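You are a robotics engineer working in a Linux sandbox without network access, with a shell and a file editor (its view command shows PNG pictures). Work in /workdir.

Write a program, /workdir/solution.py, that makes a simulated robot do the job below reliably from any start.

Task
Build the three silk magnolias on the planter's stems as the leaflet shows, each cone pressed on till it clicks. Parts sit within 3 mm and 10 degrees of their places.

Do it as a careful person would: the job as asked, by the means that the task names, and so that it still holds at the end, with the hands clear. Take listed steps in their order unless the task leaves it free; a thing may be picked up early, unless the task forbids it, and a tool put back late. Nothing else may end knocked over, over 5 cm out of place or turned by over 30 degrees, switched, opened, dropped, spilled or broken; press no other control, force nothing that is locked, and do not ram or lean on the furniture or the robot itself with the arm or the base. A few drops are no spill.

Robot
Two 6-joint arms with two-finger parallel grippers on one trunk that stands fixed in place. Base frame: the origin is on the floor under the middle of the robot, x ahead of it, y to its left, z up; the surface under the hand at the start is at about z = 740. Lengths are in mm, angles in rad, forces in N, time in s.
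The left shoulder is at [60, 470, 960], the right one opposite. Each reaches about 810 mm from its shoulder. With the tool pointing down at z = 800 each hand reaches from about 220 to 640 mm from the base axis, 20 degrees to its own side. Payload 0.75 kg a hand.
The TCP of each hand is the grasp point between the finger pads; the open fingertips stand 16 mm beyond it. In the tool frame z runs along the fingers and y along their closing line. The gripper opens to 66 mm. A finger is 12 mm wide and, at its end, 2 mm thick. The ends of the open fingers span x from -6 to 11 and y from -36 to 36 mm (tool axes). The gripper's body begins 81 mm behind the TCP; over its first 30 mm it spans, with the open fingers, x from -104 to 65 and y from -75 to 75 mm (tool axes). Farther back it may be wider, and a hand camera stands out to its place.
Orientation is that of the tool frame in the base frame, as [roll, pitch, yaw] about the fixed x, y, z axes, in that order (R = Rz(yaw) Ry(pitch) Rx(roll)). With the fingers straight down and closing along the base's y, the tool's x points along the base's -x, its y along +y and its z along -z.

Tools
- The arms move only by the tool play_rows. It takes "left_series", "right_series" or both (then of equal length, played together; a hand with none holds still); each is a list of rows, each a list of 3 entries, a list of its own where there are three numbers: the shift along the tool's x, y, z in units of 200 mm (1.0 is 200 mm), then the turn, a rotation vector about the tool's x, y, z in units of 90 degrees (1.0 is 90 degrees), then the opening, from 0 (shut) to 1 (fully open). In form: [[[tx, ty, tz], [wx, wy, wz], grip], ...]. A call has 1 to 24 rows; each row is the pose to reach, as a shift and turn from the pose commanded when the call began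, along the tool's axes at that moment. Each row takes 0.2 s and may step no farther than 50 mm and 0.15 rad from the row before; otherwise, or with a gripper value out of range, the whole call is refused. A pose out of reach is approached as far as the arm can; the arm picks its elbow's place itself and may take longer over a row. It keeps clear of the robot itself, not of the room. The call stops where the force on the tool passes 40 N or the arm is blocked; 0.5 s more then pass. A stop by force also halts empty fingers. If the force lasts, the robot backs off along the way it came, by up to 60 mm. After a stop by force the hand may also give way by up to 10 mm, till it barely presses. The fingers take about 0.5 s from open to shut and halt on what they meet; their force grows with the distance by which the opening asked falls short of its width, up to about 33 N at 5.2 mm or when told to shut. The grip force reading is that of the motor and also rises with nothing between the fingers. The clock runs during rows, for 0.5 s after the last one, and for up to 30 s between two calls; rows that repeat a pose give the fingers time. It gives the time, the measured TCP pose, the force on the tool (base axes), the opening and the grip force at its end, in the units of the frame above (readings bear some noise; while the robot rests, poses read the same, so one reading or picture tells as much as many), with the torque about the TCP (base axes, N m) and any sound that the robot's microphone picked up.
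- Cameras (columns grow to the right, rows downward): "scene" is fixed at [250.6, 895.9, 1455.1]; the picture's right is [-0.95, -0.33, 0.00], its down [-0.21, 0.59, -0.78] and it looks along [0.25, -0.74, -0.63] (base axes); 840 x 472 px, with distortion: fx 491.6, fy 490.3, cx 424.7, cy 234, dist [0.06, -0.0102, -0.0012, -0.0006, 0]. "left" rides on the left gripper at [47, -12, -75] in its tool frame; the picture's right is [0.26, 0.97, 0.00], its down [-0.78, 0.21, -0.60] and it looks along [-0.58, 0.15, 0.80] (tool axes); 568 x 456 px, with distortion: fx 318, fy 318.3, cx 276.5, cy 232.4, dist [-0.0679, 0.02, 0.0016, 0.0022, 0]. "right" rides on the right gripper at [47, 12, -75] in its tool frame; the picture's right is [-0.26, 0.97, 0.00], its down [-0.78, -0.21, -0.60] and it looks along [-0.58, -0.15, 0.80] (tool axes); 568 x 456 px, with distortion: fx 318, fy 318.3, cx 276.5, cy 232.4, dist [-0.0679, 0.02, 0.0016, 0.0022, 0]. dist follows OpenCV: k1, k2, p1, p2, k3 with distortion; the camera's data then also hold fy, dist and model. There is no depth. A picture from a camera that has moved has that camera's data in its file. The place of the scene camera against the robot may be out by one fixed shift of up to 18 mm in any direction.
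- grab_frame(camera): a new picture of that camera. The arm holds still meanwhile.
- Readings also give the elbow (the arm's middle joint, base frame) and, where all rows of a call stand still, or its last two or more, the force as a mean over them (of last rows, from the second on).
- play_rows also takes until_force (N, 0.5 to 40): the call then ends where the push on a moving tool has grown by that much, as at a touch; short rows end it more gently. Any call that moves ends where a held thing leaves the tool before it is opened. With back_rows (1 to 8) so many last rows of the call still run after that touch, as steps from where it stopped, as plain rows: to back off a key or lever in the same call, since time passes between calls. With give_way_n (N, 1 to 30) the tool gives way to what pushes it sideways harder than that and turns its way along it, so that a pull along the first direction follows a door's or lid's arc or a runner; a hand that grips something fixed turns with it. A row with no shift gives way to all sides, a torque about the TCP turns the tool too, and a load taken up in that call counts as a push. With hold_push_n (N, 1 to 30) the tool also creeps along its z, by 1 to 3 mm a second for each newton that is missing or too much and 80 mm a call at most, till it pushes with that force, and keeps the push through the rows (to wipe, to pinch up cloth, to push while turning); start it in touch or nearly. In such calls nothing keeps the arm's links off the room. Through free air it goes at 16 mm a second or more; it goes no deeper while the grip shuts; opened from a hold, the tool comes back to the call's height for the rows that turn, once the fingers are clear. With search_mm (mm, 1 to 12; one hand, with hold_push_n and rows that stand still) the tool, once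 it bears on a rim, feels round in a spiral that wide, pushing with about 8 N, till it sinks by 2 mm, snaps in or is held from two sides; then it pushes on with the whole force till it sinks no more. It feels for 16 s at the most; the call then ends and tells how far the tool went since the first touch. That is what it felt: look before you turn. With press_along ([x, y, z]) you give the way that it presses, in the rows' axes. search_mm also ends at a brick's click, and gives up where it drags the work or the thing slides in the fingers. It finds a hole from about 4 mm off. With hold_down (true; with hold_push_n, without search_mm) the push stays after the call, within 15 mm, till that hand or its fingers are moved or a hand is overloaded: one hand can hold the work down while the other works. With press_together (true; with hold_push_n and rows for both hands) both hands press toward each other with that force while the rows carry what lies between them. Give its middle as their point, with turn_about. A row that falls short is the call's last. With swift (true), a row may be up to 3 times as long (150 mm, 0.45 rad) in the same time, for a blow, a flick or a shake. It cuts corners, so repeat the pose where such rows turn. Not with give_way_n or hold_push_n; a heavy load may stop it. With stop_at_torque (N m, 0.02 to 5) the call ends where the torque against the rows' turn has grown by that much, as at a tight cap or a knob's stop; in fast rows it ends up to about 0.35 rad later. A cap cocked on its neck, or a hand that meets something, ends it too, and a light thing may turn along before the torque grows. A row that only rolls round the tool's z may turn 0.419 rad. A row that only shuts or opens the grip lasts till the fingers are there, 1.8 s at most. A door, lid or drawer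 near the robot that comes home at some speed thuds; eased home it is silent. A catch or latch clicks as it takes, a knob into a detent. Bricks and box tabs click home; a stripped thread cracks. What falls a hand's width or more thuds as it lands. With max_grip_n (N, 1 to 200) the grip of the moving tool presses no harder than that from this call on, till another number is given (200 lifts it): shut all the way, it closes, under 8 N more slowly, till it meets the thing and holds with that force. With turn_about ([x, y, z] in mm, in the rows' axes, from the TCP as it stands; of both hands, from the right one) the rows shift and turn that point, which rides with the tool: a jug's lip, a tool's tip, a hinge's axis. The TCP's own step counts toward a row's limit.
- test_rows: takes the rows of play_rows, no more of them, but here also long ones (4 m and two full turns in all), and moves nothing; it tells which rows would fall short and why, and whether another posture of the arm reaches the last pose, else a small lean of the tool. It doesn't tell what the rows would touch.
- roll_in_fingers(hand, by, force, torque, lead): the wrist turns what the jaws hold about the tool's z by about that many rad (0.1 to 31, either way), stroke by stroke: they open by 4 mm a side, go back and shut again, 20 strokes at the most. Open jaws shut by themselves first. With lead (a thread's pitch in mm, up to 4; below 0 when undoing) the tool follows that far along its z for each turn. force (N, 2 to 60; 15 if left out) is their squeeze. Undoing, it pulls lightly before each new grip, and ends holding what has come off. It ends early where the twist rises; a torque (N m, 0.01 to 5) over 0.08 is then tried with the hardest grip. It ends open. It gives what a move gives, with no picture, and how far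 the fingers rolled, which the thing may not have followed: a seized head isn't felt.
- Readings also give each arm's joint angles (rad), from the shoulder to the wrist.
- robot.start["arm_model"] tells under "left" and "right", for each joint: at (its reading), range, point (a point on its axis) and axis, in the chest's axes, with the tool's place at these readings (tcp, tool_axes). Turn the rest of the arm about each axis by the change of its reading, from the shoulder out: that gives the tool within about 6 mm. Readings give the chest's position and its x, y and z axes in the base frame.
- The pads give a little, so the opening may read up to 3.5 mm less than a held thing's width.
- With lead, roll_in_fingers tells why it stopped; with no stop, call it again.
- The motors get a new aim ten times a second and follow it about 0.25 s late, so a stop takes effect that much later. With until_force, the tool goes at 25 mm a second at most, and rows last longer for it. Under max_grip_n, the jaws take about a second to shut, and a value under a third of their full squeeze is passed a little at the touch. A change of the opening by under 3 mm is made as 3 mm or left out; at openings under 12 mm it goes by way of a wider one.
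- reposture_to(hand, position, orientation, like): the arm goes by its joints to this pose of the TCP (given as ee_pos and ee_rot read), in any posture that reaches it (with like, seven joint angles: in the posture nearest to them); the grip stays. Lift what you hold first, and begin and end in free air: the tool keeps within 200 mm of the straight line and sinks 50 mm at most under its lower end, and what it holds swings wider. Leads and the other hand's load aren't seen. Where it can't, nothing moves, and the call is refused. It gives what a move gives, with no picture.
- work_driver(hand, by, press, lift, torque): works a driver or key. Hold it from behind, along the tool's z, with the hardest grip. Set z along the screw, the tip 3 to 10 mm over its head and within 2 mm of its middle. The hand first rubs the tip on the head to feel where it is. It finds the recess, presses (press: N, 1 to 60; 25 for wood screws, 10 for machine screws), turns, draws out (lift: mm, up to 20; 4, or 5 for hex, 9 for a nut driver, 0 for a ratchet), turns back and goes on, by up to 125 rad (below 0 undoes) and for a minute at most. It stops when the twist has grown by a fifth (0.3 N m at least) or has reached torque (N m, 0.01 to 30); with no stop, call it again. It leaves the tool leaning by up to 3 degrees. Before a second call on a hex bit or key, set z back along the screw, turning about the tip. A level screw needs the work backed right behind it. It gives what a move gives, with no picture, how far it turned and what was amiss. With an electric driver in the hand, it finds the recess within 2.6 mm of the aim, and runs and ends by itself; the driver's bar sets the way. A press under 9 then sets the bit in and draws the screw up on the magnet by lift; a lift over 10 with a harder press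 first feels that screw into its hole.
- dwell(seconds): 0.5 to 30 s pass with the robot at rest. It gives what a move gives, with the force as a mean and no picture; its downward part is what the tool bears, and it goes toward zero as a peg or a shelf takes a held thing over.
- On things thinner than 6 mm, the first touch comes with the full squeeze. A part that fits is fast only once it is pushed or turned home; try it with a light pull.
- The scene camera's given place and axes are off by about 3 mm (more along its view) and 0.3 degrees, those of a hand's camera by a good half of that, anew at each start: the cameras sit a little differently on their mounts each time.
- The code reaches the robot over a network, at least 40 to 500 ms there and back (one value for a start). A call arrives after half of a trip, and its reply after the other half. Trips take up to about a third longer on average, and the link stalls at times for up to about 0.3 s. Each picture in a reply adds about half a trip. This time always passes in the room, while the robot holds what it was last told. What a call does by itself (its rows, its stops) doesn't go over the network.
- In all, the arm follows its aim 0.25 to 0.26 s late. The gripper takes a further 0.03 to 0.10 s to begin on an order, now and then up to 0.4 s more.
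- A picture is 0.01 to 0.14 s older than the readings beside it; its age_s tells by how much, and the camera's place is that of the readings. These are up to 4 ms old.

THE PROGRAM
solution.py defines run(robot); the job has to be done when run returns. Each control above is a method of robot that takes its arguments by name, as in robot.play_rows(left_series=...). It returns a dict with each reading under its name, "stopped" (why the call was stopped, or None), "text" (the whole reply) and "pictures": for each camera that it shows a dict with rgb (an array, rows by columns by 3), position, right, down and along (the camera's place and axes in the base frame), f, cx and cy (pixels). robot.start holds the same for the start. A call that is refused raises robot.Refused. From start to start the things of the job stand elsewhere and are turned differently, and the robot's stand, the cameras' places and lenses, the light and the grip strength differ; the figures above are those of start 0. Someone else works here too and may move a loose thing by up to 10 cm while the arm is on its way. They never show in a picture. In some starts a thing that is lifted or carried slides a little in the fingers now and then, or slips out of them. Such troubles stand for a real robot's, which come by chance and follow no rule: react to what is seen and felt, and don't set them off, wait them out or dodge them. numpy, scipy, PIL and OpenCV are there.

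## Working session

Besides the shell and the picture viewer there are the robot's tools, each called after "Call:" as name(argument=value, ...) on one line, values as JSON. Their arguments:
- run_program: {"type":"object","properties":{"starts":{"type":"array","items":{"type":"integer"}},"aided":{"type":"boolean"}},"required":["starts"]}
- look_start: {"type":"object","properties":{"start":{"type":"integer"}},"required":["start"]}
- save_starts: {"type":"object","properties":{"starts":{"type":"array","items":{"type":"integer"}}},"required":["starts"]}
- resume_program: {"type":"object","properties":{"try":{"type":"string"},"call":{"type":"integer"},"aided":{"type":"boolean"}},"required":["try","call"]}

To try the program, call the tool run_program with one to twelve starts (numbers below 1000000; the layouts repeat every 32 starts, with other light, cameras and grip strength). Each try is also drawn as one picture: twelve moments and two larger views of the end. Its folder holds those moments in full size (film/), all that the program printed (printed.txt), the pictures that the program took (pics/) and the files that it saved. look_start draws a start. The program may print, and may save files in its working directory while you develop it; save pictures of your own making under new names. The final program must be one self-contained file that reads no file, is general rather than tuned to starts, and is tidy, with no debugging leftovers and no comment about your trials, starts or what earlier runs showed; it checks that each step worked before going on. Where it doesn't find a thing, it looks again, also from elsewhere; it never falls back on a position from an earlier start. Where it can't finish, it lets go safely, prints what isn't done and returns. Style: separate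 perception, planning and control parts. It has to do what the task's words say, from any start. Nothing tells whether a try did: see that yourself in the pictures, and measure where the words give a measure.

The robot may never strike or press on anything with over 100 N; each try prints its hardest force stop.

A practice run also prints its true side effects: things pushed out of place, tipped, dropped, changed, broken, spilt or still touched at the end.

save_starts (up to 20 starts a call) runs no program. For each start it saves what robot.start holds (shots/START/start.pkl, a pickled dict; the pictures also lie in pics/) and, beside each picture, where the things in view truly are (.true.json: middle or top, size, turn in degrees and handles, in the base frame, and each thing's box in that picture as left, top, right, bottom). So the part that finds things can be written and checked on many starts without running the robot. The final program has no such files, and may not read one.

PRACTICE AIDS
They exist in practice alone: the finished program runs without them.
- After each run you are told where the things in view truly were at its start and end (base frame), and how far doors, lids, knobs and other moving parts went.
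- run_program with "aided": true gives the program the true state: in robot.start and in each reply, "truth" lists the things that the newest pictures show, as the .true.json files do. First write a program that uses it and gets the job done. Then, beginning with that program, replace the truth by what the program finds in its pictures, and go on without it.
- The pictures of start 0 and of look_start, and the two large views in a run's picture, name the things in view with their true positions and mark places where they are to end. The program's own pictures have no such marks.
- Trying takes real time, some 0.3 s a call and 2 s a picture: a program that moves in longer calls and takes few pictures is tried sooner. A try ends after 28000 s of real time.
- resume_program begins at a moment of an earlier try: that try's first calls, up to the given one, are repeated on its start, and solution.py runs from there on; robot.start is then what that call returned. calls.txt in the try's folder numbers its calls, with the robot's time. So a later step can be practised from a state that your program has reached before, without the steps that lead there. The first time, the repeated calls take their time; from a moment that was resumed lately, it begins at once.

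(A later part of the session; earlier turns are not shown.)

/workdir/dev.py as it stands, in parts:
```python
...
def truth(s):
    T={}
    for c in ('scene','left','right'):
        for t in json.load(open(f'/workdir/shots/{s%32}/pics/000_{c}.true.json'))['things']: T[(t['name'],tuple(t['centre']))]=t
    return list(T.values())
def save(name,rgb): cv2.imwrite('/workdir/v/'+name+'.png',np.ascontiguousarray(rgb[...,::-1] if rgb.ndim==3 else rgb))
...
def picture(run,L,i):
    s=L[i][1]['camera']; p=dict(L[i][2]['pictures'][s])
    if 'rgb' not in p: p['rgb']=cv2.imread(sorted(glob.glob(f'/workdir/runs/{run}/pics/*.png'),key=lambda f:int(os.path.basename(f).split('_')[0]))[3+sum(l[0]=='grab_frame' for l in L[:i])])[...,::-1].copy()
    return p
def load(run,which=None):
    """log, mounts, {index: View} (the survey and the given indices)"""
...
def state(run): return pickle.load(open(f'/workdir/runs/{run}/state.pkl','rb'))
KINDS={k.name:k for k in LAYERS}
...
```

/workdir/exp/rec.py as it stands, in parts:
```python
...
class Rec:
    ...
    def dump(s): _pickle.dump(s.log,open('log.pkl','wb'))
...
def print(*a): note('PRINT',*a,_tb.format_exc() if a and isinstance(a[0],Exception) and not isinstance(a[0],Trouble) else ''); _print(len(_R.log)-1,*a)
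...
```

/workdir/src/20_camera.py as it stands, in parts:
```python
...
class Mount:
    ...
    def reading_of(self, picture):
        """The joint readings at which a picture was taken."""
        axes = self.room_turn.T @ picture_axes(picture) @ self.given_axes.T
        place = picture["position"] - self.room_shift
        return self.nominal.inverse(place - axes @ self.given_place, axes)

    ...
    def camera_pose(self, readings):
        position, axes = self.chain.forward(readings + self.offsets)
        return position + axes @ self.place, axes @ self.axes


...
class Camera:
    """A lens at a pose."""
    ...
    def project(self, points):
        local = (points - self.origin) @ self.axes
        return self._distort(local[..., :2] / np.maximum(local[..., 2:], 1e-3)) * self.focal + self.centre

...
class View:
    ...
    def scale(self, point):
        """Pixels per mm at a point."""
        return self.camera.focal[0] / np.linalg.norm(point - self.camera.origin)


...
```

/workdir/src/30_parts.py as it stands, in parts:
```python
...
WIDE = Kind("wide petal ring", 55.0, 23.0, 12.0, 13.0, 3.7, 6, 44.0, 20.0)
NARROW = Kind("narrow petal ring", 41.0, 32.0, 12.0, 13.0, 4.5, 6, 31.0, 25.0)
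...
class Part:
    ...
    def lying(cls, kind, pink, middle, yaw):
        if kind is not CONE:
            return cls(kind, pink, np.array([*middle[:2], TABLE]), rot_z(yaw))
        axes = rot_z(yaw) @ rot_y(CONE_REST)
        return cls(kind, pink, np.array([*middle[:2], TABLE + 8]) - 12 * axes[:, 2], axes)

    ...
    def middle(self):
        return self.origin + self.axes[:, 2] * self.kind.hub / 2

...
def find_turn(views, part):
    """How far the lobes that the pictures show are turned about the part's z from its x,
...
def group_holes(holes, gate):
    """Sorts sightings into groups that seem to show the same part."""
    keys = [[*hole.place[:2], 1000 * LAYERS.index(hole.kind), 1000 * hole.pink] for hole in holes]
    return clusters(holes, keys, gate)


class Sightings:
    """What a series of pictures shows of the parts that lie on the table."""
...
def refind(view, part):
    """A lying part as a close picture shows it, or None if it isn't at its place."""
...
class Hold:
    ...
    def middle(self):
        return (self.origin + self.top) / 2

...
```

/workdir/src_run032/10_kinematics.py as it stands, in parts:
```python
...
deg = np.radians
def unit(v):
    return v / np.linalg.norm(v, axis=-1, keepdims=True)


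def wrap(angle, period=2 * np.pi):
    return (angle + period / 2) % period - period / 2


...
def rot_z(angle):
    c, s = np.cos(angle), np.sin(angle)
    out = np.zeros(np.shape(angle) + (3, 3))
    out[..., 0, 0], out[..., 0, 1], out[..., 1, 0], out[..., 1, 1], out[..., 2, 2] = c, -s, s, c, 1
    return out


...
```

View /workdir/v/a.png

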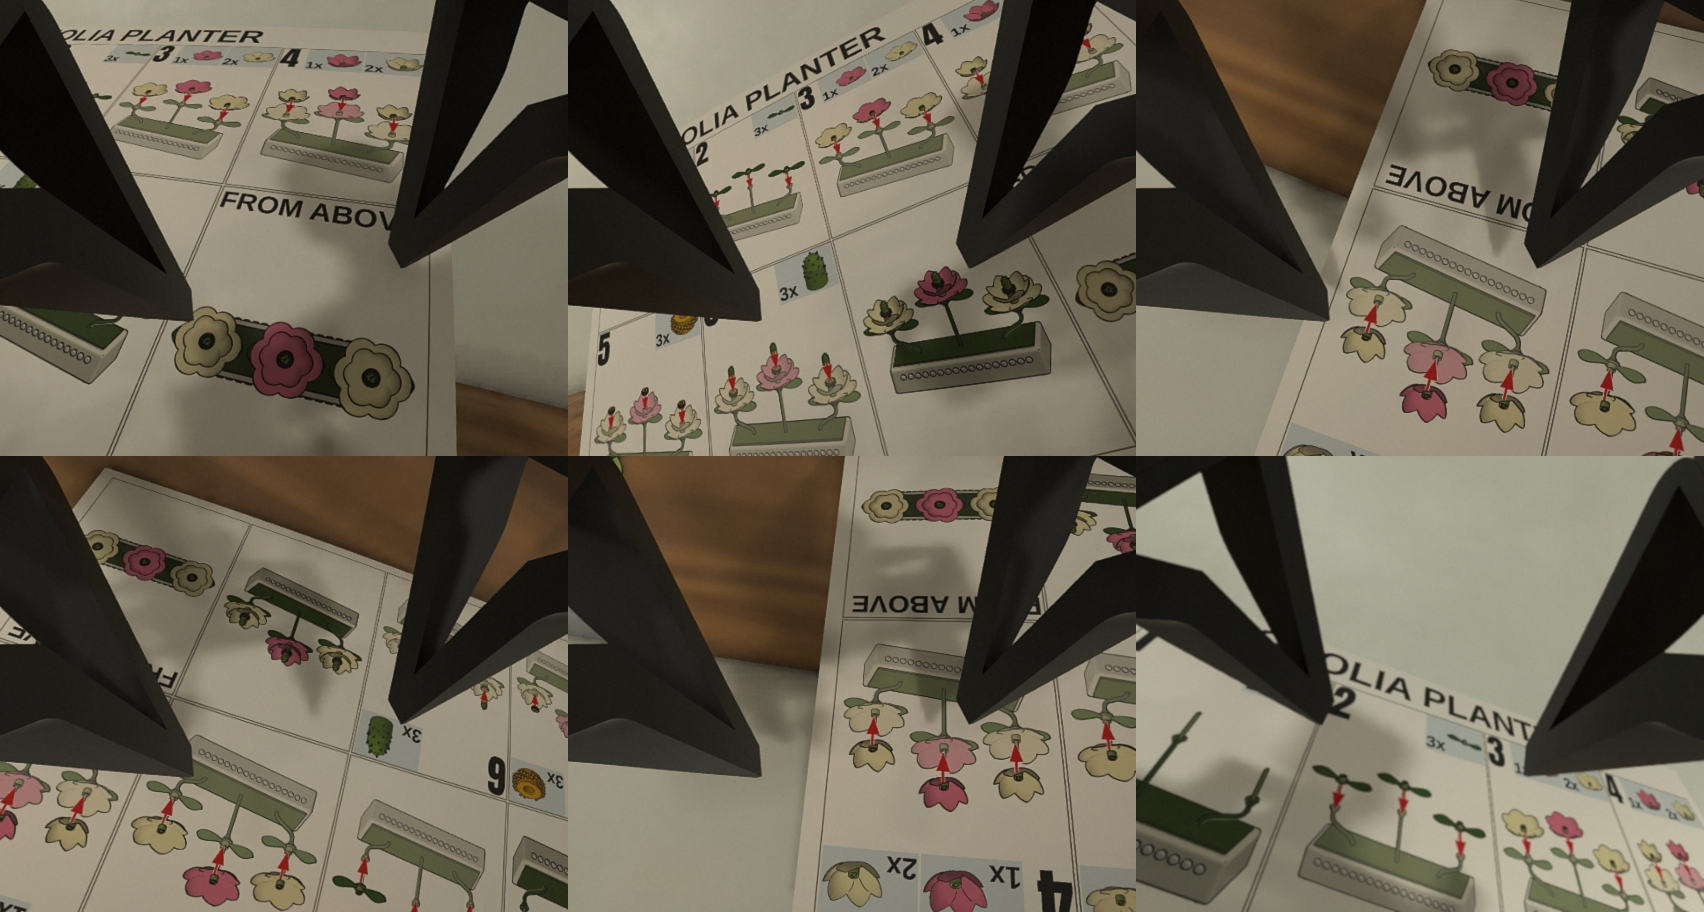

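```bash
cd /workdir && export OMP_NUM_THREADS=1 && cat > t_sym2.py <<'E'
from dev import *
fs=sorted(glob.glob('runs/040_start105/pics/*.png'),key=lambda f:int(os.path.basename(f).split('_')[0]))
A,B,D=pickle.load(open('leaflet105.pkl','rb'))
eu,ev=unit(B-A),unit(D)
def rect(f,u,v,w,h,z=11):
    p=json.load(open(f[:-4]+'.json')); cam=Camera(p); im=cv2.imread(f)[...,::-1].astype(np.float32)
    return p,cam,im
# homography from hand-picked features is not needed: rectify with the plane and the read pose corrected by the survey
L,M,V=load('039_start105',set())
out=[]
for f,(u,v,w,h) in [(fs[-9],(0.865,0.19,120,50)),(fs[-7],(0.865,0.60,120,80))]:
    p=json.load(open(f[:-4]+'.json')); m=M['right']; o,ax=m.camera_pose(m.reading_of(p)); cam=Camera(p,o,ax)
    T=A+u*(B-A)+v*D; z=13
    xs,ys=np.meshgrid(np.arange(-w/2,w/2,1/z),np.arange(h/2,-h/2,-1/z))
    px=cam.project(T+xs[...,None]*eu+ys[...,None]*ev).astype(np.float32)
    im=cv2.remap(cv2.imread(f)[...,::-1].copy(),px[...,0],px[...,1],cv2.INTER_LANCZOS4)
    out.append(np.clip(im*1.8,0,255))
save('a',np.vstack(out).astype(np.uint8))
E
python3 t_sym2.py
```

```text
(no output)
```

View /workdir/v/a.png

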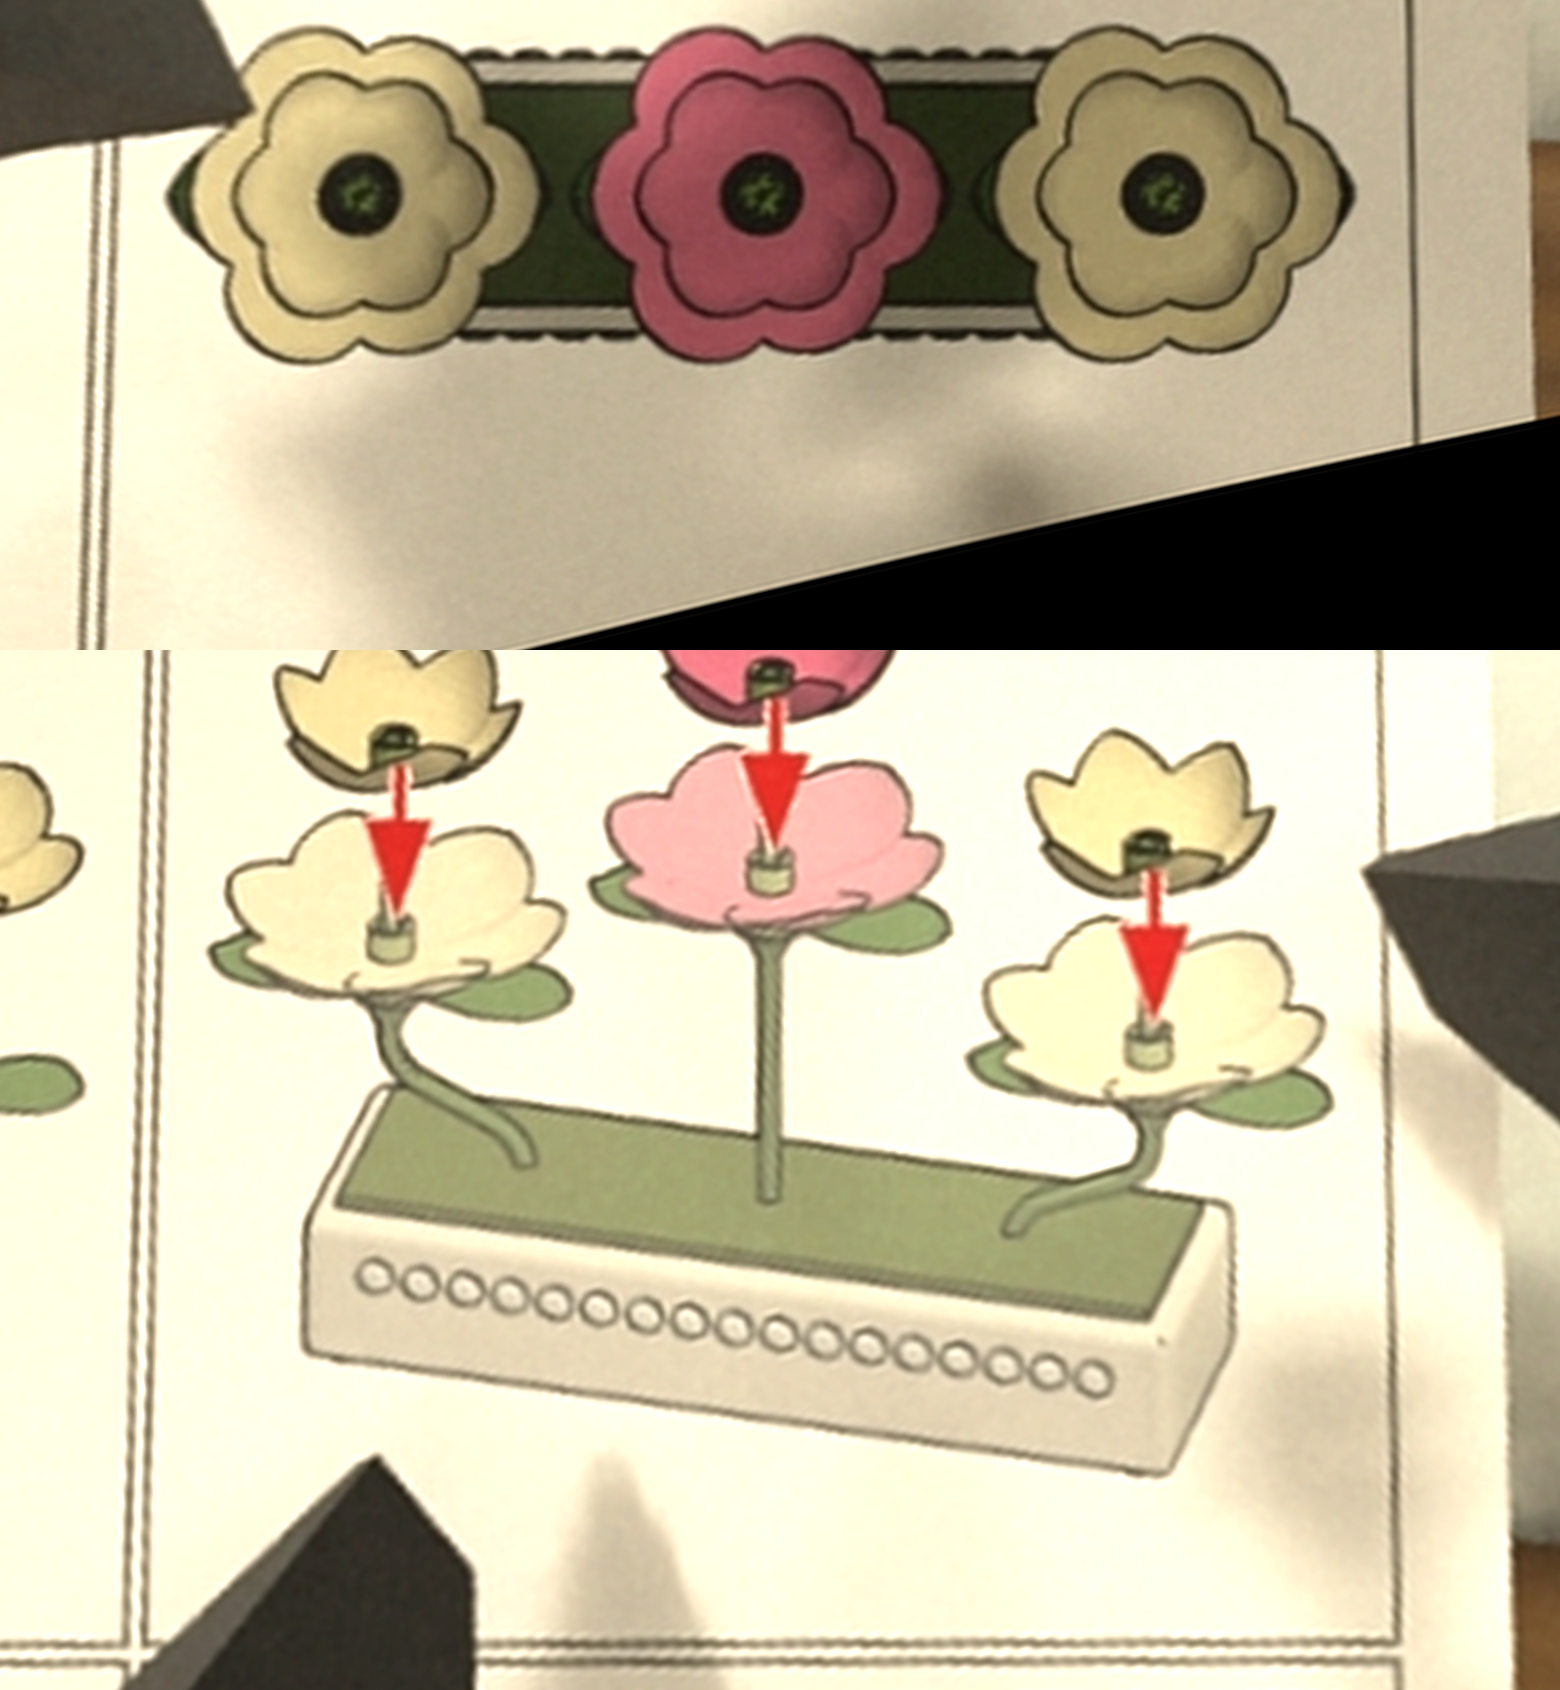

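```bash
cd /workdir && cp -r src src_run039 && sed -n 140,425p src/30_parts.py; sed -n 70,131p src/32_planter.py
```

```text
def find_green_spots(view):
    """Where a picture shows something green of a cone's size on the bare table."""
    grid = level_grid(WORK_LOW, WORK_HIGH, 1.5, TABLE + 8)
    labels, _ = ndimage.label(ndimage.binary_opening(is_green(view.tints(grid)), iterations=2))
    spots = []
    for k, box in enumerate(ndimage.find_objects(labels)):
        cells = grid[box][labels[box] == k + 1]
        middle = cells.mean(0)
        around = view.tints(middle + circle(24) * 19)
        if (80 < len(cells) < 290 and np.linalg.norm(cells - middle, axis=1).max() < 19
                and good_sight(view.camera.origin, middle)
                and is_wood(around).mean() > 0.45 and is_green(around).mean() < 0.1):
            spots.append(middle)
    return spots


def fit_cone(views, middle):
    """The lying cone near `middle`, or None."""
    def model(values):
        cone = Part.lying(CONE, False, values, values[2])
        return [Outline(cone.origin + CONE_BODY @ cone.axes.T, greenness)]

    reach = max(5, 3.5 * max(view.scale(middle) for view in views))
    fits = [fit_outlines(views, model, [*middle[:2], yaw], [2, 2, 0.6], (reach, reach, reach / 2, 3, 2), 2.0, 3.0)
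            for yaw in np.arange(12) * np.pi / 6]
    best = max(fits, key=lambda fit: fit.found)
    return Part.lying(CONE, False, best.values, best.values[2]) if best.share > 0.35 and best.found > 15 else None


def clusters(items, keys, gate):
    """Sorts items into groups whose keys lie close together."""
    if len(items) < 2:
        return [[item] for item in items]
    labels = fclusterdata(keys, gate, "distance", method="average")
    return [[item for item, own in zip(items, labels) if own == label] for label in np.unique(labels)]


def group_holes(holes, gate):
    """Sorts sightings into groups that seem to show the same part."""
    keys = [[*hole.place[:2], 1000 * LAYERS.index(hole.kind), 1000 * hole.pink] for hole in holes]
    return clusters(holes, keys, gate)


class Sightings:
    """What a series of pictures shows of the parts that lie on the table."""

    def __init__(self, views=()):
        self.views, self.unasked, self.holes, self.spots = [], [], [], []
        for view in views:
            self.add(view)

    def add(self, view):
        self.views.append(view)
        self.unasked.append(view)
        self.holes.extend(find_holes(view))
        self.spots.extend((view, view.camera.project(spot)) for spot in find_green_spots(view))

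    def unconfirmed(self, parts):
        """Where pictures not asked about before seem to show a part other than the given ones."""
        places = [hole.place for hole in self.holes if hole.view in self.unasked]
        places += [view.camera.at_height(pixel, TABLE + 8) for view, pixel in self.spots if view in self.unasked]
        self.unasked = []
        return [place for place in places
                if all(np.linalg.norm((place - part.middle)[:2]) > max(part.kind.radius, 15) for part in parts)]

    def parts(self):
        """The parts on which two or more pictures agree, the surest first."""
        found = []
        for group in group_holes(self.holes, 6):
            part = Part.lying(group[0].kind, group[0].pink, np.median([hole.place for hole in group], 0), 0.0)
            if part.kind.lobes:
                part.axes = rot_z(find_turn([hole.view for hole in group], part)[0])
            found.append((len(group), part))
        spots = [(view, view.camera.at_height(pixel, TABLE + 8)) for view, pixel in self.spots]
        for group in clusters(spots, [place for _, place in spots], 8):
            if len(group) > 1:
                views, places = zip(*group)
                found.append((len(group), fit_cone(views, np.mean(places, 0))))
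        return [part for count, part in sorted(found, key=lambda pair: -pair[0]) if count > 1 and part]


def refind(view, part):
    """A lying part as a close picture shows it, or None if it isn't at its place."""
    if part.kind is CONE:
        middle = part.middle
        for _ in range(4):
            grid = level_grid(middle - 17, middle + 17, 1.0, TABLE + 8)
            green = is_green(view.tints(grid)) & (np.linalg.norm(grid - middle, axis=2) < 17)
            middle = grid[green].mean(0) if green.sum() > 30 else middle
        return fit_cone([view], middle)
    for centre in find_hole_centres(view, part.middle - 13, part.middle + 13, part.kind.hub, 0.4):
        if np.linalg.norm((centre - part.middle)[:2]) < 6:
            found = Part.lying(part.kind, part.pink, centre, part.yaw)
            twist, match = find_turn([view], found) if part.kind.lobes else (0.0, 0.0)
            return Part.lying(part.kind, part.pink, centre, part.yaw + twist) if match > 0.35 else found
    return None


def is_gone(view, part):
    """Whether a picture shows the bare table at a part's place."""
    return is_wood(view.tints(part.middle + circle(12) * 5)).mean() > 0.9


# =============================================================================
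# Perception: a part between the fingers
# =============================================================================

PAD = np.array([0.0, 0.0, 10.0])        # the point between the pads that is set on a part's axis
FINGERTIPS = np.array([0.0, 0.0, 16.0])


@dataclass
class Hold:
    """How a part sits in the hand: its origin and axes in the tool's axes."""
    part: Part
    origin: np.ndarray
    axes: np.ndarray
    measured: bool = False

    @classmethod
    def of(cls, part, position, axes):
        inward = np.swapaxes(axes, -1, -2)
        return cls(part, turn(inward, part.origin - position), inward @ part.axes)

    def hand_pose(self, origin, axes):
        """The tool pose that gives the part this pose."""
        tool = axes @ np.swapaxes(self.axes, -1, -2)
        return origin - turn(tool, self.origin), tool

    def part_at(self, position, axes):
        return Part(self.part.kind, self.part.pink, position + axes @ self.origin, axes @ self.axes)

    def centred(self, in_line):
        """The hold once the closing fingers have pushed the part to their middle, and maybe into line."""
        lengthwise = unit(self.axes[:, 2] * [1, 0, 1])
        axes = rot_vec(np.cross(self.axes[:, 2], lengthwise) * in_line) @ self.axes
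        return Hold(self.part, self.middle * [1, 0, 1] - axes[:, 2] * self.part.kind.hub / 2, axes)

    def slid(self, shift, pitch):
        """The hold after the part has shifted, and has swung about the closing line."""
        return Hold(self.part, PAD + shift + rot_y(pitch) @ (self.origin - PAD), rot_y(pitch) @ self.axes, True)

    @property
    def middle(self):
        return (self.origin + self.top) / 2

    @property
    def top(self):
        return self.origin + self.axes[:, 2] * self.part.kind.hub

    def balls(self):
        """Balls (x, y, z, radius) in tool axes that cover the part."""
        kind = self.part.kind
        rim = circle(2 if kind is LEAF else 10) * max(kind.radius - 14, 0) + UP * (kind.brim or kind.hub / 2)
        points = np.concatenate([rim, rim * [0.5, 0.5, 0.6]])
        return np.c_[self.origin + points @ self.axes.T, np.full(len(points), 16.0)]


def held_outlines(part):
    """The edges of a hub that show while it is between the fingers."""
    def rim(radius, height):
        return part.origin + lathe([(radius, height)], 32) @ part.axes.T

    def through(height):
        def shown(view, points):
            eye, points = ((p - part.origin) @ part.axes for p in (view.camera.origin, points))
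            crossing = eye + (points - eye) * (height - eye[2]) / (points[:, 2:] - eye[2])
            return np.hypot(crossing[:, 0], crossing[:, 1]) < HOLE_RADIUS
        return shown

    top, bottom = part.kind.hub, 1.0
    return [Outline(rim(9.05 if part.kind is STAMEN else 7.05, top)),
            Outline(rim(HOLE_RADIUS, top), None, through(bottom)),
            Outline(rim(HOLE_RADIUS, bottom), None, through(top))]


def fit_hold(view, hold):
    """How a part sits in the fingers now, or None if the picture doesn't show it there."""
    away = unit((PAD - view.mount.place) * [1, 0, 1])
    ways = np.array([np.cross([0, 1, 0], away), [0, 1, 0], away])

    def slid(values):
        return hold.slid(values[:3] @ ways, values[3])

    def fit(up, depth, pitch):
        return fit_outlines([view], lambda values: held_outlines(slid(values).part_at(*view.hand)),
                            [up, 0, depth, pitch], leeway, (5, 3, 2, 2), 2.0, 3.0)

    aslant = abs(away @ hold.axes[:, 2]) < np.cos(deg(30))
    if aslant:      # the outline then tells little of the distance
        leeway, depths, pitches = [1.5, 0.5, 0.05, 0.02], [0], [0]
    else:
        leeway, depths, pitches = [1.5, 0.7, 1.5, 0.05], [0, 4], [-0.12, 0, 0.12]
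    best = fit(0, 0, 0)
    if best.share < 0.7:
        best = max([best, *(fit(*guess) for guess in product((-5, -2.5, 0, 2.5, 5), depths, pitches))],
                   key=lambda f: f.found * (1 - 0.015 * np.linalg.norm(f.values * [1, 1, 1, 40])))
    if best.share < 0.5:
        return hold if aslant else None
    change = ways @ (slid(best.values).top - hold.top)
    return hold if hold.measured and (abs(change) < [0.7, 0.7, 3.0]).all() else slid(best.values)


def fit_cone_hold(view, hold):
    """How a cone that was taken with this hold sits in the fingers now, going by the green between them."""
    eye, middle = view.mount.place, hold.middle
    away = unit((PAD - eye) * [1, 0, 1])
    ways = np.array([np.cross([0, 1, 0], away), [0, 1, 0]])
    plane = level_grid((-22, -13), (22.1, 13.1), 0.5, 0.0).reshape(-1, 3)[:, :2]
    tints = view.tints(view.hand[0] + (PAD + plane @ ways) @ view.hand[1].T)
    green = np.nan_to_num(np.tanh(2.4 - np.array([1.1, 15, 3.1]) @ tints))
    votes = np.where(abs(plane[:, 1]) < 5.5, green, np.maximum(green, -0.15))   # the pads may hide its sides
    normals = circle(24)[:, :2].T
    extents = plane @ normals

    def moved(values):
        up, aside, pitch, yaw = values * [4.0, 0.3, 0.11, 0.03]
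        swing = rot_vec([0, pitch, yaw])
        return Hold(hold.part, middle + [up, aside] @ ways + swing @ (hold.origin - middle), swing @ hold.axes)

    def misfit(values):
        guess = moved(values)
        rays = guess.origin + CONE_BODY @ guess.axes.T - eye
        outline = (eye + rays * ((PAD - eye) @ away / (rays @ away))[:, None] - PAD) @ ways.T
        cover = np.clip(0.5 + ((outline @ normals).max(0) - extents).min(1) / 0.8, 0, 1)
        return 3.0 * (values ** 2).sum() - cover @ votes / 4

    first = min(np.outer(np.arange(-2, 2.1, 0.5), [1, 0, 0, 0]), key=misfit)
    options = {"initial_simplex": first + 0.4 * np.eye(5, 4, -1), "xatol": 0.02, "fatol": 0.05}
    return moved(minimize(misfit, first, method="Nelder-Mead", options=options).x)


# =============================================================================
# Perception: a part on its pin
# =============================================================================

# The rims of the lobes, which alternate round a part: (degrees, radius, height) from the tip down one side.
RIMS = {
    LEAF: ([(0, 59, 5), (14, 52.5, 6), (22.9, 41.7, 6.7), (25.6, 31, 4.7), (26, 18, 3)],) * 2,
    WIDE: ([(0, 55.7, 21.5), (14, 53.6, 19), (28, 47.3, 15)],
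           [(0, 52.7, 23), (14, 51, 20.5), (28, 45.7, 17), (38, 36.6, 12), (43, 26, 8)]),
    NARROW: ([(0, 40.8, 29.5), (14, 39.1, 26), (28, 34.4, 18.5)],
             [(0, 38.4, 31.3), (14, 37, 28.3), (28, 33, 22), (40, 28.2, 15), (47, 21.5, 8.7)]),
}


@cache
def rim_points(kind):
    """Pairs (2, n, 3) of close points along the rims of a part's lobes."""
    pairs = []
    for lobe in range(kind.lobes):
        half = np.array(RIMS[kind][lobe % 2], float)
        knots = np.r_[half[:0:-1] * [-1, 1, 1], half]
        along = np.linspace(0, len(knots) - 1, 24 * len(knots) // kind.lobes) + [[0.0], [0.02]]
        angle, radius, height = np.moveaxis(CubicSpline(np.arange(len(knots)), knots)(along), -1, 0)[..., None]
        pairs.append(heading(deg(angle[..., 0] + 360 * lobe / kind.lobes)) * radius + UP * height)
    return np.concatenate(pairs, 1)


def match_rims(view, part, yaws):
    """How well the rims of a part's lobes, turned by each of the yaws, lie on the edges in a close
    picture; these show even against petals of the same colour."""
    points = rim_points(part.kind)[:, None] @ np.swapaxes(part.axes @ rot_z(yaws), 1, 2)
    pixels = view.camera.project(part.origin + points)
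    across = unit(pixels[1] - pixels[0]) @ [[0, -1.3], [1.3, 0]]
    scores = []
    for shift in product(np.arange(-3, 4) * 0.8 * view.scale(part.origin), repeat=2):
        inside, outside = (to_tints(view.rgb_at(pixels[0] + shift + way)) for way in (across, -across))
        edges = np.tanh(np.linalg.norm(inside - outside, axis=-1) / 0.1)
        scores.append((np.nansum(edges, 1) + 8) / (np.isfinite(edges).sum(1) + 20))
    return ndimage.gaussian_filter1d(np.max(scores, 0), 0.7, mode="wrap")


def find_turn_on_pin(views, part):
    """How far a part is turned from its place on a pin, or None if the pictures don't show it there."""
    if part.kind is STAMEN:
        top = part.origin + UP * part.kind.hub + circle(24) * 6.5
        return 0.0 if is_yellow(views[-1].tints(top)).mean() > 0.4 else None
    period = 2 * np.pi / part.kind.lobes
    yaws = np.arange(0, min(2 * period, np.pi), deg(1))
    scores = np.mean([match_rims(view, part, yaws) for view in views], axis=0)
    best = yaws[np.argmax(scores)]
    lead = scores.max() - scores[abs(wrap(yaws - best, period)) > deg(9)].max()
    return wrap(best, period) if lead > 0.09 - 0.012 * (len(views) - 1) else None
            corners = np.array([[1, 1, 1], [1, -1, 1], [-1, -1, 1], [-1, 1, 1]]) * self.SOIL
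            return [Outline(planter.foot + corners @ planter.axes.T, darkness,
                            lambda view, points: planter.shows(view.camera.origin, points))]

        return fit_outlines(views, model, self.pose, [10, 10, 0.1], (10, 6, 4, 3, 2))


def seek_planter(views):
    """The rough pose (x, y, yaw) of the oblong of dark soil."""
    step = 4.0
    grid = level_grid(WORK_LOW, WORK_HIGH, step, TABLE + Planter.SOIL[2])
    tints = np.stack([view.tints(grid) for view in views], 1)
    soil = (is_green(tints).sum(0) - is_wood(tints).sum(0)) / (np.isfinite(tints[0]).sum(0) + 0.5)
    cells = level_grid((-144, -144), (145, 145), step, 0.0)
    best = (-np.inf, None)
    for yaw in deg(np.arange(0, 180, 3)):
        inside = (abs(cells @ rot_z(yaw))[..., :2] < Planter.SOIL[:2]).all(-1)
        score = cv2.filter2D(soil, -1, inside / inside.sum(), borderType=cv2.BORDER_CONSTANT)
        if score.max() > best[0]:
            best = score.max(), np.array([*grid.reshape(-1, 3)[np.argmax(score), :2], yaw])
    return best[1]


def find_planter(views, before=None):
    """The planter that the pictures show, or None; its stems keep the names they had `before`."""
    guesses = [Planter(seek_planter(views))]
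    if before:
        guesses[0].pose[2] = before.pose[2] + wrap(guesses[0].pose[2] - before.pose[2], np.pi)
        guesses = [Planter(guesses[0].pose, before.layers), before]
    best = max((guess.fit(views) for guess in guesses), key=lambda fit: fit.found)
    return Planter(best.values, guesses[0].layers) if best.share > 0.5 and best.found > 100 else None


def find_pin_through_hole(view, expected):
    """The tip of a pin, a dark spot in the hole of the part that is held just over it; or None."""
    grid = level_grid(expected - 6, expected + 6, 0.2, expected[2])
    light = np.nan_to_num(view.tints(grid)[0], nan=3.0)
    radius = np.hypot(*np.mgrid[-14:15, -14:15]) * 0.2
    spot, halo = radius < 1.4, (radius > 2.1) & (radius < 2.8)
    depth = cv2.filter2D(light, -1, halo / halo.sum() - spot / spot.sum())
    depth[np.linalg.norm(grid - expected, axis=2) > 2.7] = 0
    return grid.reshape(-1, 3)[np.argmax(depth)] if depth.max() > 0.6 else None


def find_pin_over_stamens(view, expected):
    """The tip of a pin that stands out of a stamen ring near `expected`, or None."""
    def disc(shift):
        return [Outline(expected + [*shift, 0] + lathe([(9.1, -9.0)], 32))]

    def pin(shift):
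        return [Outline(expected + [*shift, 0] + lathe([(3.0, -8.0), (3.0, -2.6), (1.9, 0.0)]), blueness,
                        lambda _, points: points[:, 2] > expected[2] - 6.5)]

    grid = level_grid(expected - 20, expected + 20, 0.5, expected[2] - 9)
    yellow = ndimage.binary_fill_holes(is_yellow(view.tints(grid)))
    if not 180 < yellow.sum() / 4 < 650:
        return None
    ring = fit_outlines([view], disc, (grid[yellow].mean(0) - expected)[:2], [3, 3], (6, 4, 3, 2), 2.0)
    tip = fit_outlines([view], pin, ring.values, [1, 1], (4, 3, 2), 1.5, 3.0)
    if ring.share < 0.6:
        return None
    return expected + [*(0.3 * ring.values + 0.7 * tip.values if tip.share > 0.6 else ring.values), 0]
```

```bash
cd /workdir && sed -n 90,306p src/20_camera.py; sed -n 85,145p src/40_scene.py; grep -n "lobes" src/*.py
```

```text
    def project(self, points):
        local = (points - self.origin) @ self.axes
        return self._distort(local[..., :2] / np.maximum(local[..., 2:], 1e-3)) * self.focal + self.centre

    def ray(self, pixels):
        seen = (np.asarray(pixels, float) - self.centre) / self.focal
        xy = seen.copy()
        for _ in range(8):
            xy += seen - self._distort(xy)
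        return unit(np.concatenate([xy, np.ones_like(xy[..., :1])], -1) @ self.axes.T)

    def at_height(self, pixels, z):
        ray = self.ray(pixels)
        return self.origin + ray * ((z - self.origin[2]) / ray[..., 2])[..., None]


def good_sight(origin, points, steepness=0.65):
    """Whether points are near enough, and seen steeply enough, to make out parts there."""
    line = origin - points
    distance = np.linalg.norm(line, axis=-1)
    return (distance < 540) & (line[..., 2] > steepness * distance)


class View:
    """A picture of a hand camera."""

    # The corners of one finger in tool axes, with y counted from its inner face.
    FINGER = np.array([[7, 0, 16.5], [-6.5, 0, 16.5], [7, 3, 16.5], [-22.5, 7, -59], [16, 4, -30],
                       [26, 8, -45], [-17.5, 53, -60], [18, 34, -36], [22, 48, -60]])

    def __init__(self, picture, mount, opening):
        self.picture, self.mount = picture, mount
        self.image = cv2.GaussianBlur(np.asarray(picture["rgb"], np.float32), (0, 0), 0.6)
        self.locate()
        fingers = np.zeros(self.image.shape[:2], np.uint8)
        own = Camera(picture, mount.place, mount.axes)
        for sign in (1, -1):
            corners = own.project((self.FINGER + [0, opening / 2, 0]) * [1, sign, 1])
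            cv2.fillConvexPoly(fingers, cv2.convexHull(corners.astype(np.int32)), 1)
        near = cv2.dilate(fingers, np.ones((13, 13), np.uint8)) > 0
        dark = near & (self.image.max(2) < 70) & (np.ptp(self.image, axis=2) < 14) & (opening > 30)
        covered = cv2.erode(fingers, np.ones((9, 9), np.uint8)) | dark
        self.image[cv2.dilate(covered, np.ones((3, 3), np.uint8)) > 0] = np.nan

    def locate(self):
        """Works out the camera's pose under the present calibration."""
        self.reading = self.mount.reading_of(self.picture)
        self.hand = self.mount.chain.forward(self.reading + self.mount.offsets)
        self.camera = Camera(self.picture, *self.mount.camera_pose(self.reading))

    def rgb_at(self, pixels):
        """The colours at pixels (..., 2); NaN outside the picture and on the fingers."""
        flat = pixels.reshape(-1, 2).astype(np.float32)
        rows = np.resize(flat, (len(flat) // 256 + 1, 256, 2))
        out = cv2.remap(self.image, rows, None, cv2.INTER_LINEAR,
                        borderMode=cv2.BORDER_CONSTANT, borderValue=(np.nan,) * 3)
        return out.reshape(-1, 3)[:len(flat)].reshape(pixels.shape[:-1] + (3,))

    def tints(self, points):
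        """Light, redness and blueness (three arrays) where points (..., 3) show."""
        return np.moveaxis(to_tints(self.rgb_at(self.camera.project(points))) - self.mount.cast, -1, 0)

    def scale(self, point):
        """Pixels per mm at a point."""
        return self.camera.focal[0] / np.linalg.norm(point - self.camera.origin)


def to_tints(rgb):
    logs = np.log(rgb + 6)
    return np.stack([logs[..., 1], logs[..., 0] - logs[..., 1], logs[..., 2] - logs[..., 1]], -1)


WOOD = np.array([4.5, 0.283, -0.373])       # the table's tints under neutral light


def balance_colours(mount, views):
    """Takes the camera's colour cast from the commonest colour that it sees in the middle of the table."""
    grid = level_grid((300, -250), (650, 400), 5.0, TABLE).reshape(-1, 3)
    tints = np.concatenate([to_tints(view.rgb_at(view.camera.project(grid))) for view in views])
    tints = tints[tints[:, 0] > 3.4]
    centre = np.median(tints, axis=0)
    for reach in (0.14, 0.1, 0.07, 0.07):
        centre = np.median(tints[np.linalg.norm((tints - centre)[:, 1:], axis=1) < reach], axis=0)
    mount.cast = centre - WOOD


def is_wood(tints):
    return (abs(tints[1] - 0.29) < 0.11) & (abs(tints[2] + 0.41) < 0.17)


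def is_green(tints):
    return (tints[1] < 0.04) & (tints[1] + tints[2] < -0.42)


def is_leaf(tints):
    return is_green(tints) & (tints[1] < -0.25)


def is_cream(tints):
    return (abs(tints[1] - 0.055) < 0.115) & (tints[2] > -0.5) & (tints[2] < -0.085) & (tints[0] > 4.1)


def is_pink(tints):
    return (tints[1] > 0.2) & (tints[2] > -0.14)


def is_yellow(tints):
    return (tints[1] > 0.08) & (tints[1] < 0.42) & (tints[2] < -0.68)


def darkness(rgb):
    return -rgb.mean(-1)


def greenness(rgb):
    return to_tints(rgb) @ [0, -40, -12]


def blueness(rgb):
    return to_tints(rgb) @ [0, -20, 20]


def circle(count):
    return heading(np.arange(count) * 2 * np.pi / count)


def level_grid(low, high, step, z):
    xs, ys = np.arange(low[0], high[0], step), np.arange(low[1], high[1], step)
    return np.stack(np.meshgrid(xs, ys, [z], indexing="ij"), -1)[:, :, 0]


def lathe(profile, count=20):
    """The points of a body of revolution about z, from (radius, height) pairs."""
    return np.concatenate([circle(count) * radius + UP * z for radius, z in profile])


@dataclass
class Outline:
    """A convex body to be matched with edges in pictures."""
    cloud: np.ndarray
    contrast: object = None         # colours -> a value that is higher inside; None for any edge
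    shown: object = None            # (view, points) -> which of the points can be seen


def trace_outline(view, outline, reach, spacing):
    """Seeks edges across a body's outline.

    Returns how to blend the cloud's points into the places that were tried, the outline's
    normals there, the edges' offsets in pixels and their strengths (0 if none, NaN if hidden)."""
    pixels = view.camera.project(outline.cloud)
    hull = cv2.convexHull(pixels.astype(np.float32), returnPoints=False)[:, 0]
    after = np.roll(hull, -1)
    sides = pixels[after] - pixels[hull]
    lengths = np.linalg.norm(sides, axis=1) + 1e-9
    ends = np.cumsum(lengths)
    count = int(np.clip(ends[-1] / spacing, 24, 160))
    along = (np.arange(count) + 0.5) * ends[-1] / count
    side = np.searchsorted(ends, along)
    share = 1 - (ends[side] - along) / lengths[side]
    blend = np.zeros((count, len(pixels)))
    blend[np.arange(count), hull[side]] += 1 - share
    blend[np.arange(count), after[side]] += share
    points = blend @ outline.cloud
    normals = (sides / lengths[:, None])[side] @ [[0, -1], [1, 0]]
    steps = np.arange(-reach - 1, reach + 1.01, 0.5)
    rgb = view.rgb_at(view.camera.project(points)[:, None] + normals[:, None] * steps[:, None])
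    if outline.contrast is None:
        drop = np.linalg.norm(rgb[:, :-2] - rgb[:, 2:], axis=2)
    else:
        drop = outline.contrast(rgb[:, :-2]) - outline.contrast(rgb[:, 2:])
    hidden = np.isnan(drop).any(1)
    if outline.shown is not None:
        hidden |= ~outline.shown(view, points)
    drop, steps = np.nan_to_num(drop), steps[1:-1]
    best = np.argmax(drop[:, 1:-1] * np.exp(-0.3 * (steps[1:-1] / reach) ** 2), axis=1) + 1
    low, top, high = (drop[np.arange(count), best + k] for k in (-1, 0, 1))
    offsets = steps[best] + 0.25 * np.clip((low - high) / np.minimum(low + high - 2 * top, -1e-6), -1, 1)
    strengths = np.where((top >= low) & (top >= high), np.maximum(top, 0), 0)
    return blend, normals, offsets, np.where(hidden, np.nan, strengths)


@dataclass
class Fit:
    values: np.ndarray
    found: float            # how many of the places tried have an edge on the outline
    tried: int

    @property
    def share(self):
        return self.found / max(self.tried, 1)


def fit_outlines(views, model, guess, leeway, reaches=(3, 2, 2), spacing=3.0, edge=6.0):
    """Adjusts the values of model(values) -> [Outline] till the outlines lie on edges."""
    values, leeway = np.array(guess, float), np.array(leeway, float)
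    for reach in reaches:
        outlines = model(values)
        nudged = [model(values + step) for step in np.diag(leeway * 1e-3)]
        slopes, offsets, strengths = [], [], []
        for view in views:
            for k, outline in enumerate(outlines):
                blend, normals, offset, strength = trace_outline(view, outline, reach, spacing)
                clouds = np.array([outline.cloud] + [other[k].cloud for other in nudged])
                moved = (view.camera.project(blend @ clouds) * normals).sum(2)
                slopes.append((moved[1:] - moved[0]).T * 1e3)
                offsets.append(offset)
                strengths.append(strength)
        slopes, offsets, strengths = map(np.concatenate, (slopes, offsets, strengths))
        trust = np.nan_to_num(strengths ** 2 / (strengths ** 2 + edge ** 2))
        step = np.zeros(len(values))
        for tolerance in (reach / 2, reach / 4, 0.5, 0.5):
            weights = trust / (1 + ((offsets - slopes @ step) / tolerance) ** 2) ** 1.5
            normal = (slopes.T * weights) @ slopes + np.eye(len(values))
            step = np.linalg.solve(normal, (slopes.T * weights) @ offsets + (guess - values) / leeway)
        values = values + step * leeway
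    on_edge = (abs(offsets - slopes @ step) < 1) & (strengths > edge)
    return Fit(values, on_edge.sum(), np.isfinite(strengths).sum())

def planter_blocks(planter, without_stem=None):
    """The box, the stems and, with a margin as a touch would spin them, the parts on the stems."""
    blocks = [box_block(planter.pose)]
    for stem in STEMS:
        if stem:
            bend = planter.collar(stem) - 22 * stem * planter.axes[:, 0]
            blocks.append((*bend[:2], planter.pose[2], 22.0, 0.0, 4.0, TABLE + 95))
        if stem != without_stem:
            blocks.append((*planter.tip(stem)[:2], 0.0, 0.0, 0.0, 8.0, planter.tip(stem)[2]))
            blocks.extend(np.add(part_block(part), [0, 0, 0, 0, 0, 6, 4]) for part in planter.parts(stem))
    return blocks


@dataclass
class Scene:
    """Where everything is, as far as the pictures have shown."""
    planter: Planter = None
    loose: list = field(default_factory=list)       # the parts that lie about
    ground: Ground = field(default_factory=Ground)
    home: np.ndarray = None                         # the planter's pose at the start
    lost: list = field(default_factory=list)        # the parts that didn't show at their places

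    def blocks(self, without_part=None, without_stem=None):
        return ([part_block(part) for part in self.loose if part is not without_part]
                + (planter_blocks(self.planter, without_stem) if self.planter else []))

    def missing(self):
        """How many parts of each sort are still wanted and not known to lie anywhere."""
        return (Counter(part.sort for stem in STEMS for part in self.planter.wanted(stem))
                - Counter(part.sort for part in self.loose))

    def forget(self, part):
        self.loose.remove(part)
        self.lost.append(part)
        self.ground.doubt(part.middle, 130, 10.0)

    def forget_gone(self, view, but=None):
        """Forgets the parts at whose places a picture shows the bare table."""
        for part in list(self.loose):
            if part is not but and good_sight(view.camera.origin, part.middle) and is_gone(view, part):
                self.forget(part)

    def note_parts(self, seen):
        """Brings the list of loose parts up to date with the parts that have just been seen."""
        def distance(a, b):
            return np.linalg.norm(a.middle - b.middle)

        for part in seen:
            twins = [old for old in self.loose if distance(old, part) < 12]
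            stale = [old for old in self.loose if old.sort == part.sort and distance(old, part) < 130
                     and all(distance(old, other) >= 12 for other in seen)]
            if twins:
                if twins[0].sort == part.sort:
                    twins[0].origin, twins[0].axes = part.origin, part.axes
            elif self.missing()[part.sort]:
                part.mishaps = next((old.mishaps for old in self.lost if distance(old, part) < 5), [])
                self.loose.append(part)
            elif stale:
                self.loose[self.loose.index(min(stale, key=lambda old: distance(old, part)))] = part
        self.ground.add_blocks(self.blocks())
src/30_parts.py:15:    lobes: int          # its leaves or petals
src/30_parts.py:16:    notch: float = 0.0  # the radius between two lobes
src/30_parts.py:17:    brim: float = 0.0   # the height of the lobes' outline
src/30_parts.py:125:    """How far the lobes that the pictures show are turned about the part's z from its x,
src/30_parts.py:134:    across = wrap(angles, 2 * np.pi / kind.lobes) / min(np.pi / kind.lobes, deg(25 if kind is LEAF else 30))
src/30_parts.py:139:    return wrap(angles[np.argmax(match)], 2 * np.pi / kind.lobes), match.max() / max(abs(votes).sum(), 1200)
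src/30_parts.py:212:            if part.kind.lobes:
src/30_parts.py:235:            twist, match = find_turn([view], found) if part.kind.lobes else (0.0, 0.0)
src/30_parts.py:378:# The rims of the lobes, which alternate round a part: (degrees, radius, height) from the tip down one side.
src/30_parts.py:390:    """Pairs (2, n, 3) of close points along the rims of a part's lobes."""
src/30_parts.py:392:    for lobe in range(kind.lobes):
src/30_parts.py:395:        along = np.linspace(0, len(knots) - 1, 24 * len(knots) // kind.lobes) + [[0.0], [0.02]]
src/30_parts.py:397:        pairs.append(heading(deg(angle[..., 0] + 360 * lobe / kind.lobes)) * radius + UP * height)
src/30_parts.py:402:    """How well the rims of a part's lobes, turned by each of the yaws, lie on the edges in a close
src/30_parts.py:420:    period = 2 * np.pi / part.kind.lobes
src/52_moves.py:169:        turns = wrap(AZIMUTHS[::len(AZIMUTHS) // (move.part.kind.lobes or len(AZIMUTHS))])
src/52_moves.py:194:        shifts = (np.arange(count)[:, None] + np.arange(0, count, count // (part.kind.lobes or count))) % count
src/52_moves.py:227:        lobes, shares, skews, tilts, rolls = (grid.ravel() for grid in np.meshgrid(
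src/52_moves.py:228:            part.yaw + np.arange(kind.lobes) * 2 * np.pi / kind.lobes, np.arange(0.55, 0.84, 0.04),
src/52_moves.py:230:        axes = hand_axes(lobes + skews, tilts) @ rot_z(rolls)
src/52_moves.py:231:        positions = (part.origin + heading(lobes) * (kind.radius * shares)[:, None] - axes @ FINGERTIPS
src/54_strategy.py:89:            if part.kind.lobes and bare.table_costs(part).min() > 12:
src/62_hand.py:158:            twist, match = find_turn([view], hold.part_at(*view.hand)) if part.kind.lobes else (0.0, 0.0)
```

```bash
cd /workdir && export OMP_NUM_THREADS=1 OPENBLAS_NUM_THREADS=1 && cat > mkpar.py <<'E'
# dataset for petal parity: survey views and close (refind) views with the true yaw
from dev import *
import re
half=int(sys.argv[1]); out=[]
for d in sorted(glob.glob('runs/02[35]_*')+glob.glob('runs/03[29]_*'))[half::2]:
    run=d[5:]; s=int(run.split('start')[1])
    if not os.path.exists(d+'/state.pkl'): continue
    notes=[l for l in open(d+'/notes.txt') if l[0].isdigit()]
    want={};cur=None
    for l in notes:
        if 'MOVE' in l: cur=l
        if cur and 'petal' in cur and ' refind (' in l: want[int(l.split()[0])]=cur
    L,M,V=load(run,set(want)); S=state(run)[0]
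    T=[t for t in truth(s) if 'petal' in t['name']]
    def true(p):
        c=[t for t in T if t['name']==p.kind.name and np.linalg.norm(np.array(t['centre'][:2])-p.middle[:2])<14]
        return deg(c[0]['yaw']) if c else None
    def crop_view(v,p):
        import copy
        w=copy.copy(v); w.picture={k:x for k,x in v.picture.items() if k!='rgb'}; w.last=None
        c=v.camera.project(p.middle); r=int(80*v.scale(p.middle)); x0,y0=max(int(c[0])-r,0),max(int(c[1])-r,0)
        w.image=v.image[y0:int(c[1])+r,x0:int(c[0])+r].astype(np.float16); w.camera=copy.copy(v.camera); w.camera.centre=v.camera.centre-[x0,y0]
        return dict(image=w.image,cam=w.camera.__dict__,cast=v.mount.cast.copy())
    sv=list(V.values())[:18]; sight=Sightings(sv)
    for g in group_holes(sight.holes,6):
        if g[0].kind in (WIDE,NARROW) and len(g)>1:
            p=Part.lying(g[0].kind,g[0].pink,np.median([h.place for h in g],0),0.0); p.axes=rot_z(find_turn([h.view for h in g],p)[0])
            if true(p) is not None: out.append(dict(run=run,where='survey',kind=p.kind.name,pink=p.pink,origin=p.origin,yaw=p.yaw,true=true(p),views=[crop_view(h.view,p) for h in g]))
    seen=[]
    for i,mv in want.items():
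        st=S[max(k for k in S if k<=i)]; xy=np.array([float(x) for x in re.search(r'\[\s*(-?[\d.]+)\s+(-?[\d.]+)\s*\]',mv).groups()])
        k,pink,o,a=min(st['loose'],key=lambda p:np.linalg.norm(p[2][:2]-xy)); p=refind(V[i],Part(KINDS[k],pink,o,a))
        if p is None or true(p) is None or abs(wrap(true(p)-p.yaw,deg(60)))>deg(6): continue
        out.append(dict(run=run,where='close',i=i,kind=k,pink=pink,origin=p.origin,yaw=p.yaw,true=true(p),views=[crop_view(V[i],p)]))
    print(run,len(out),flush=True)
pickle.dump(out,open(f'par{half}.pkl','wb'))
E
(python3 mkpar.py 0 > o1.txt 2>&1 &) ; python3 mkpar.py 1 > o2.txt 2>&1; sleep 15; tail -2 o1.txt o2.txt; ls -la par*.pkl
```

```text
-rw-r--r-- 1 agent agent 134548752 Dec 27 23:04 par0.pkl
-rw-r--r-- 1 agent agent 129249572 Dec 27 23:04 par1.pkltail: option used in invalid context -- 2
```

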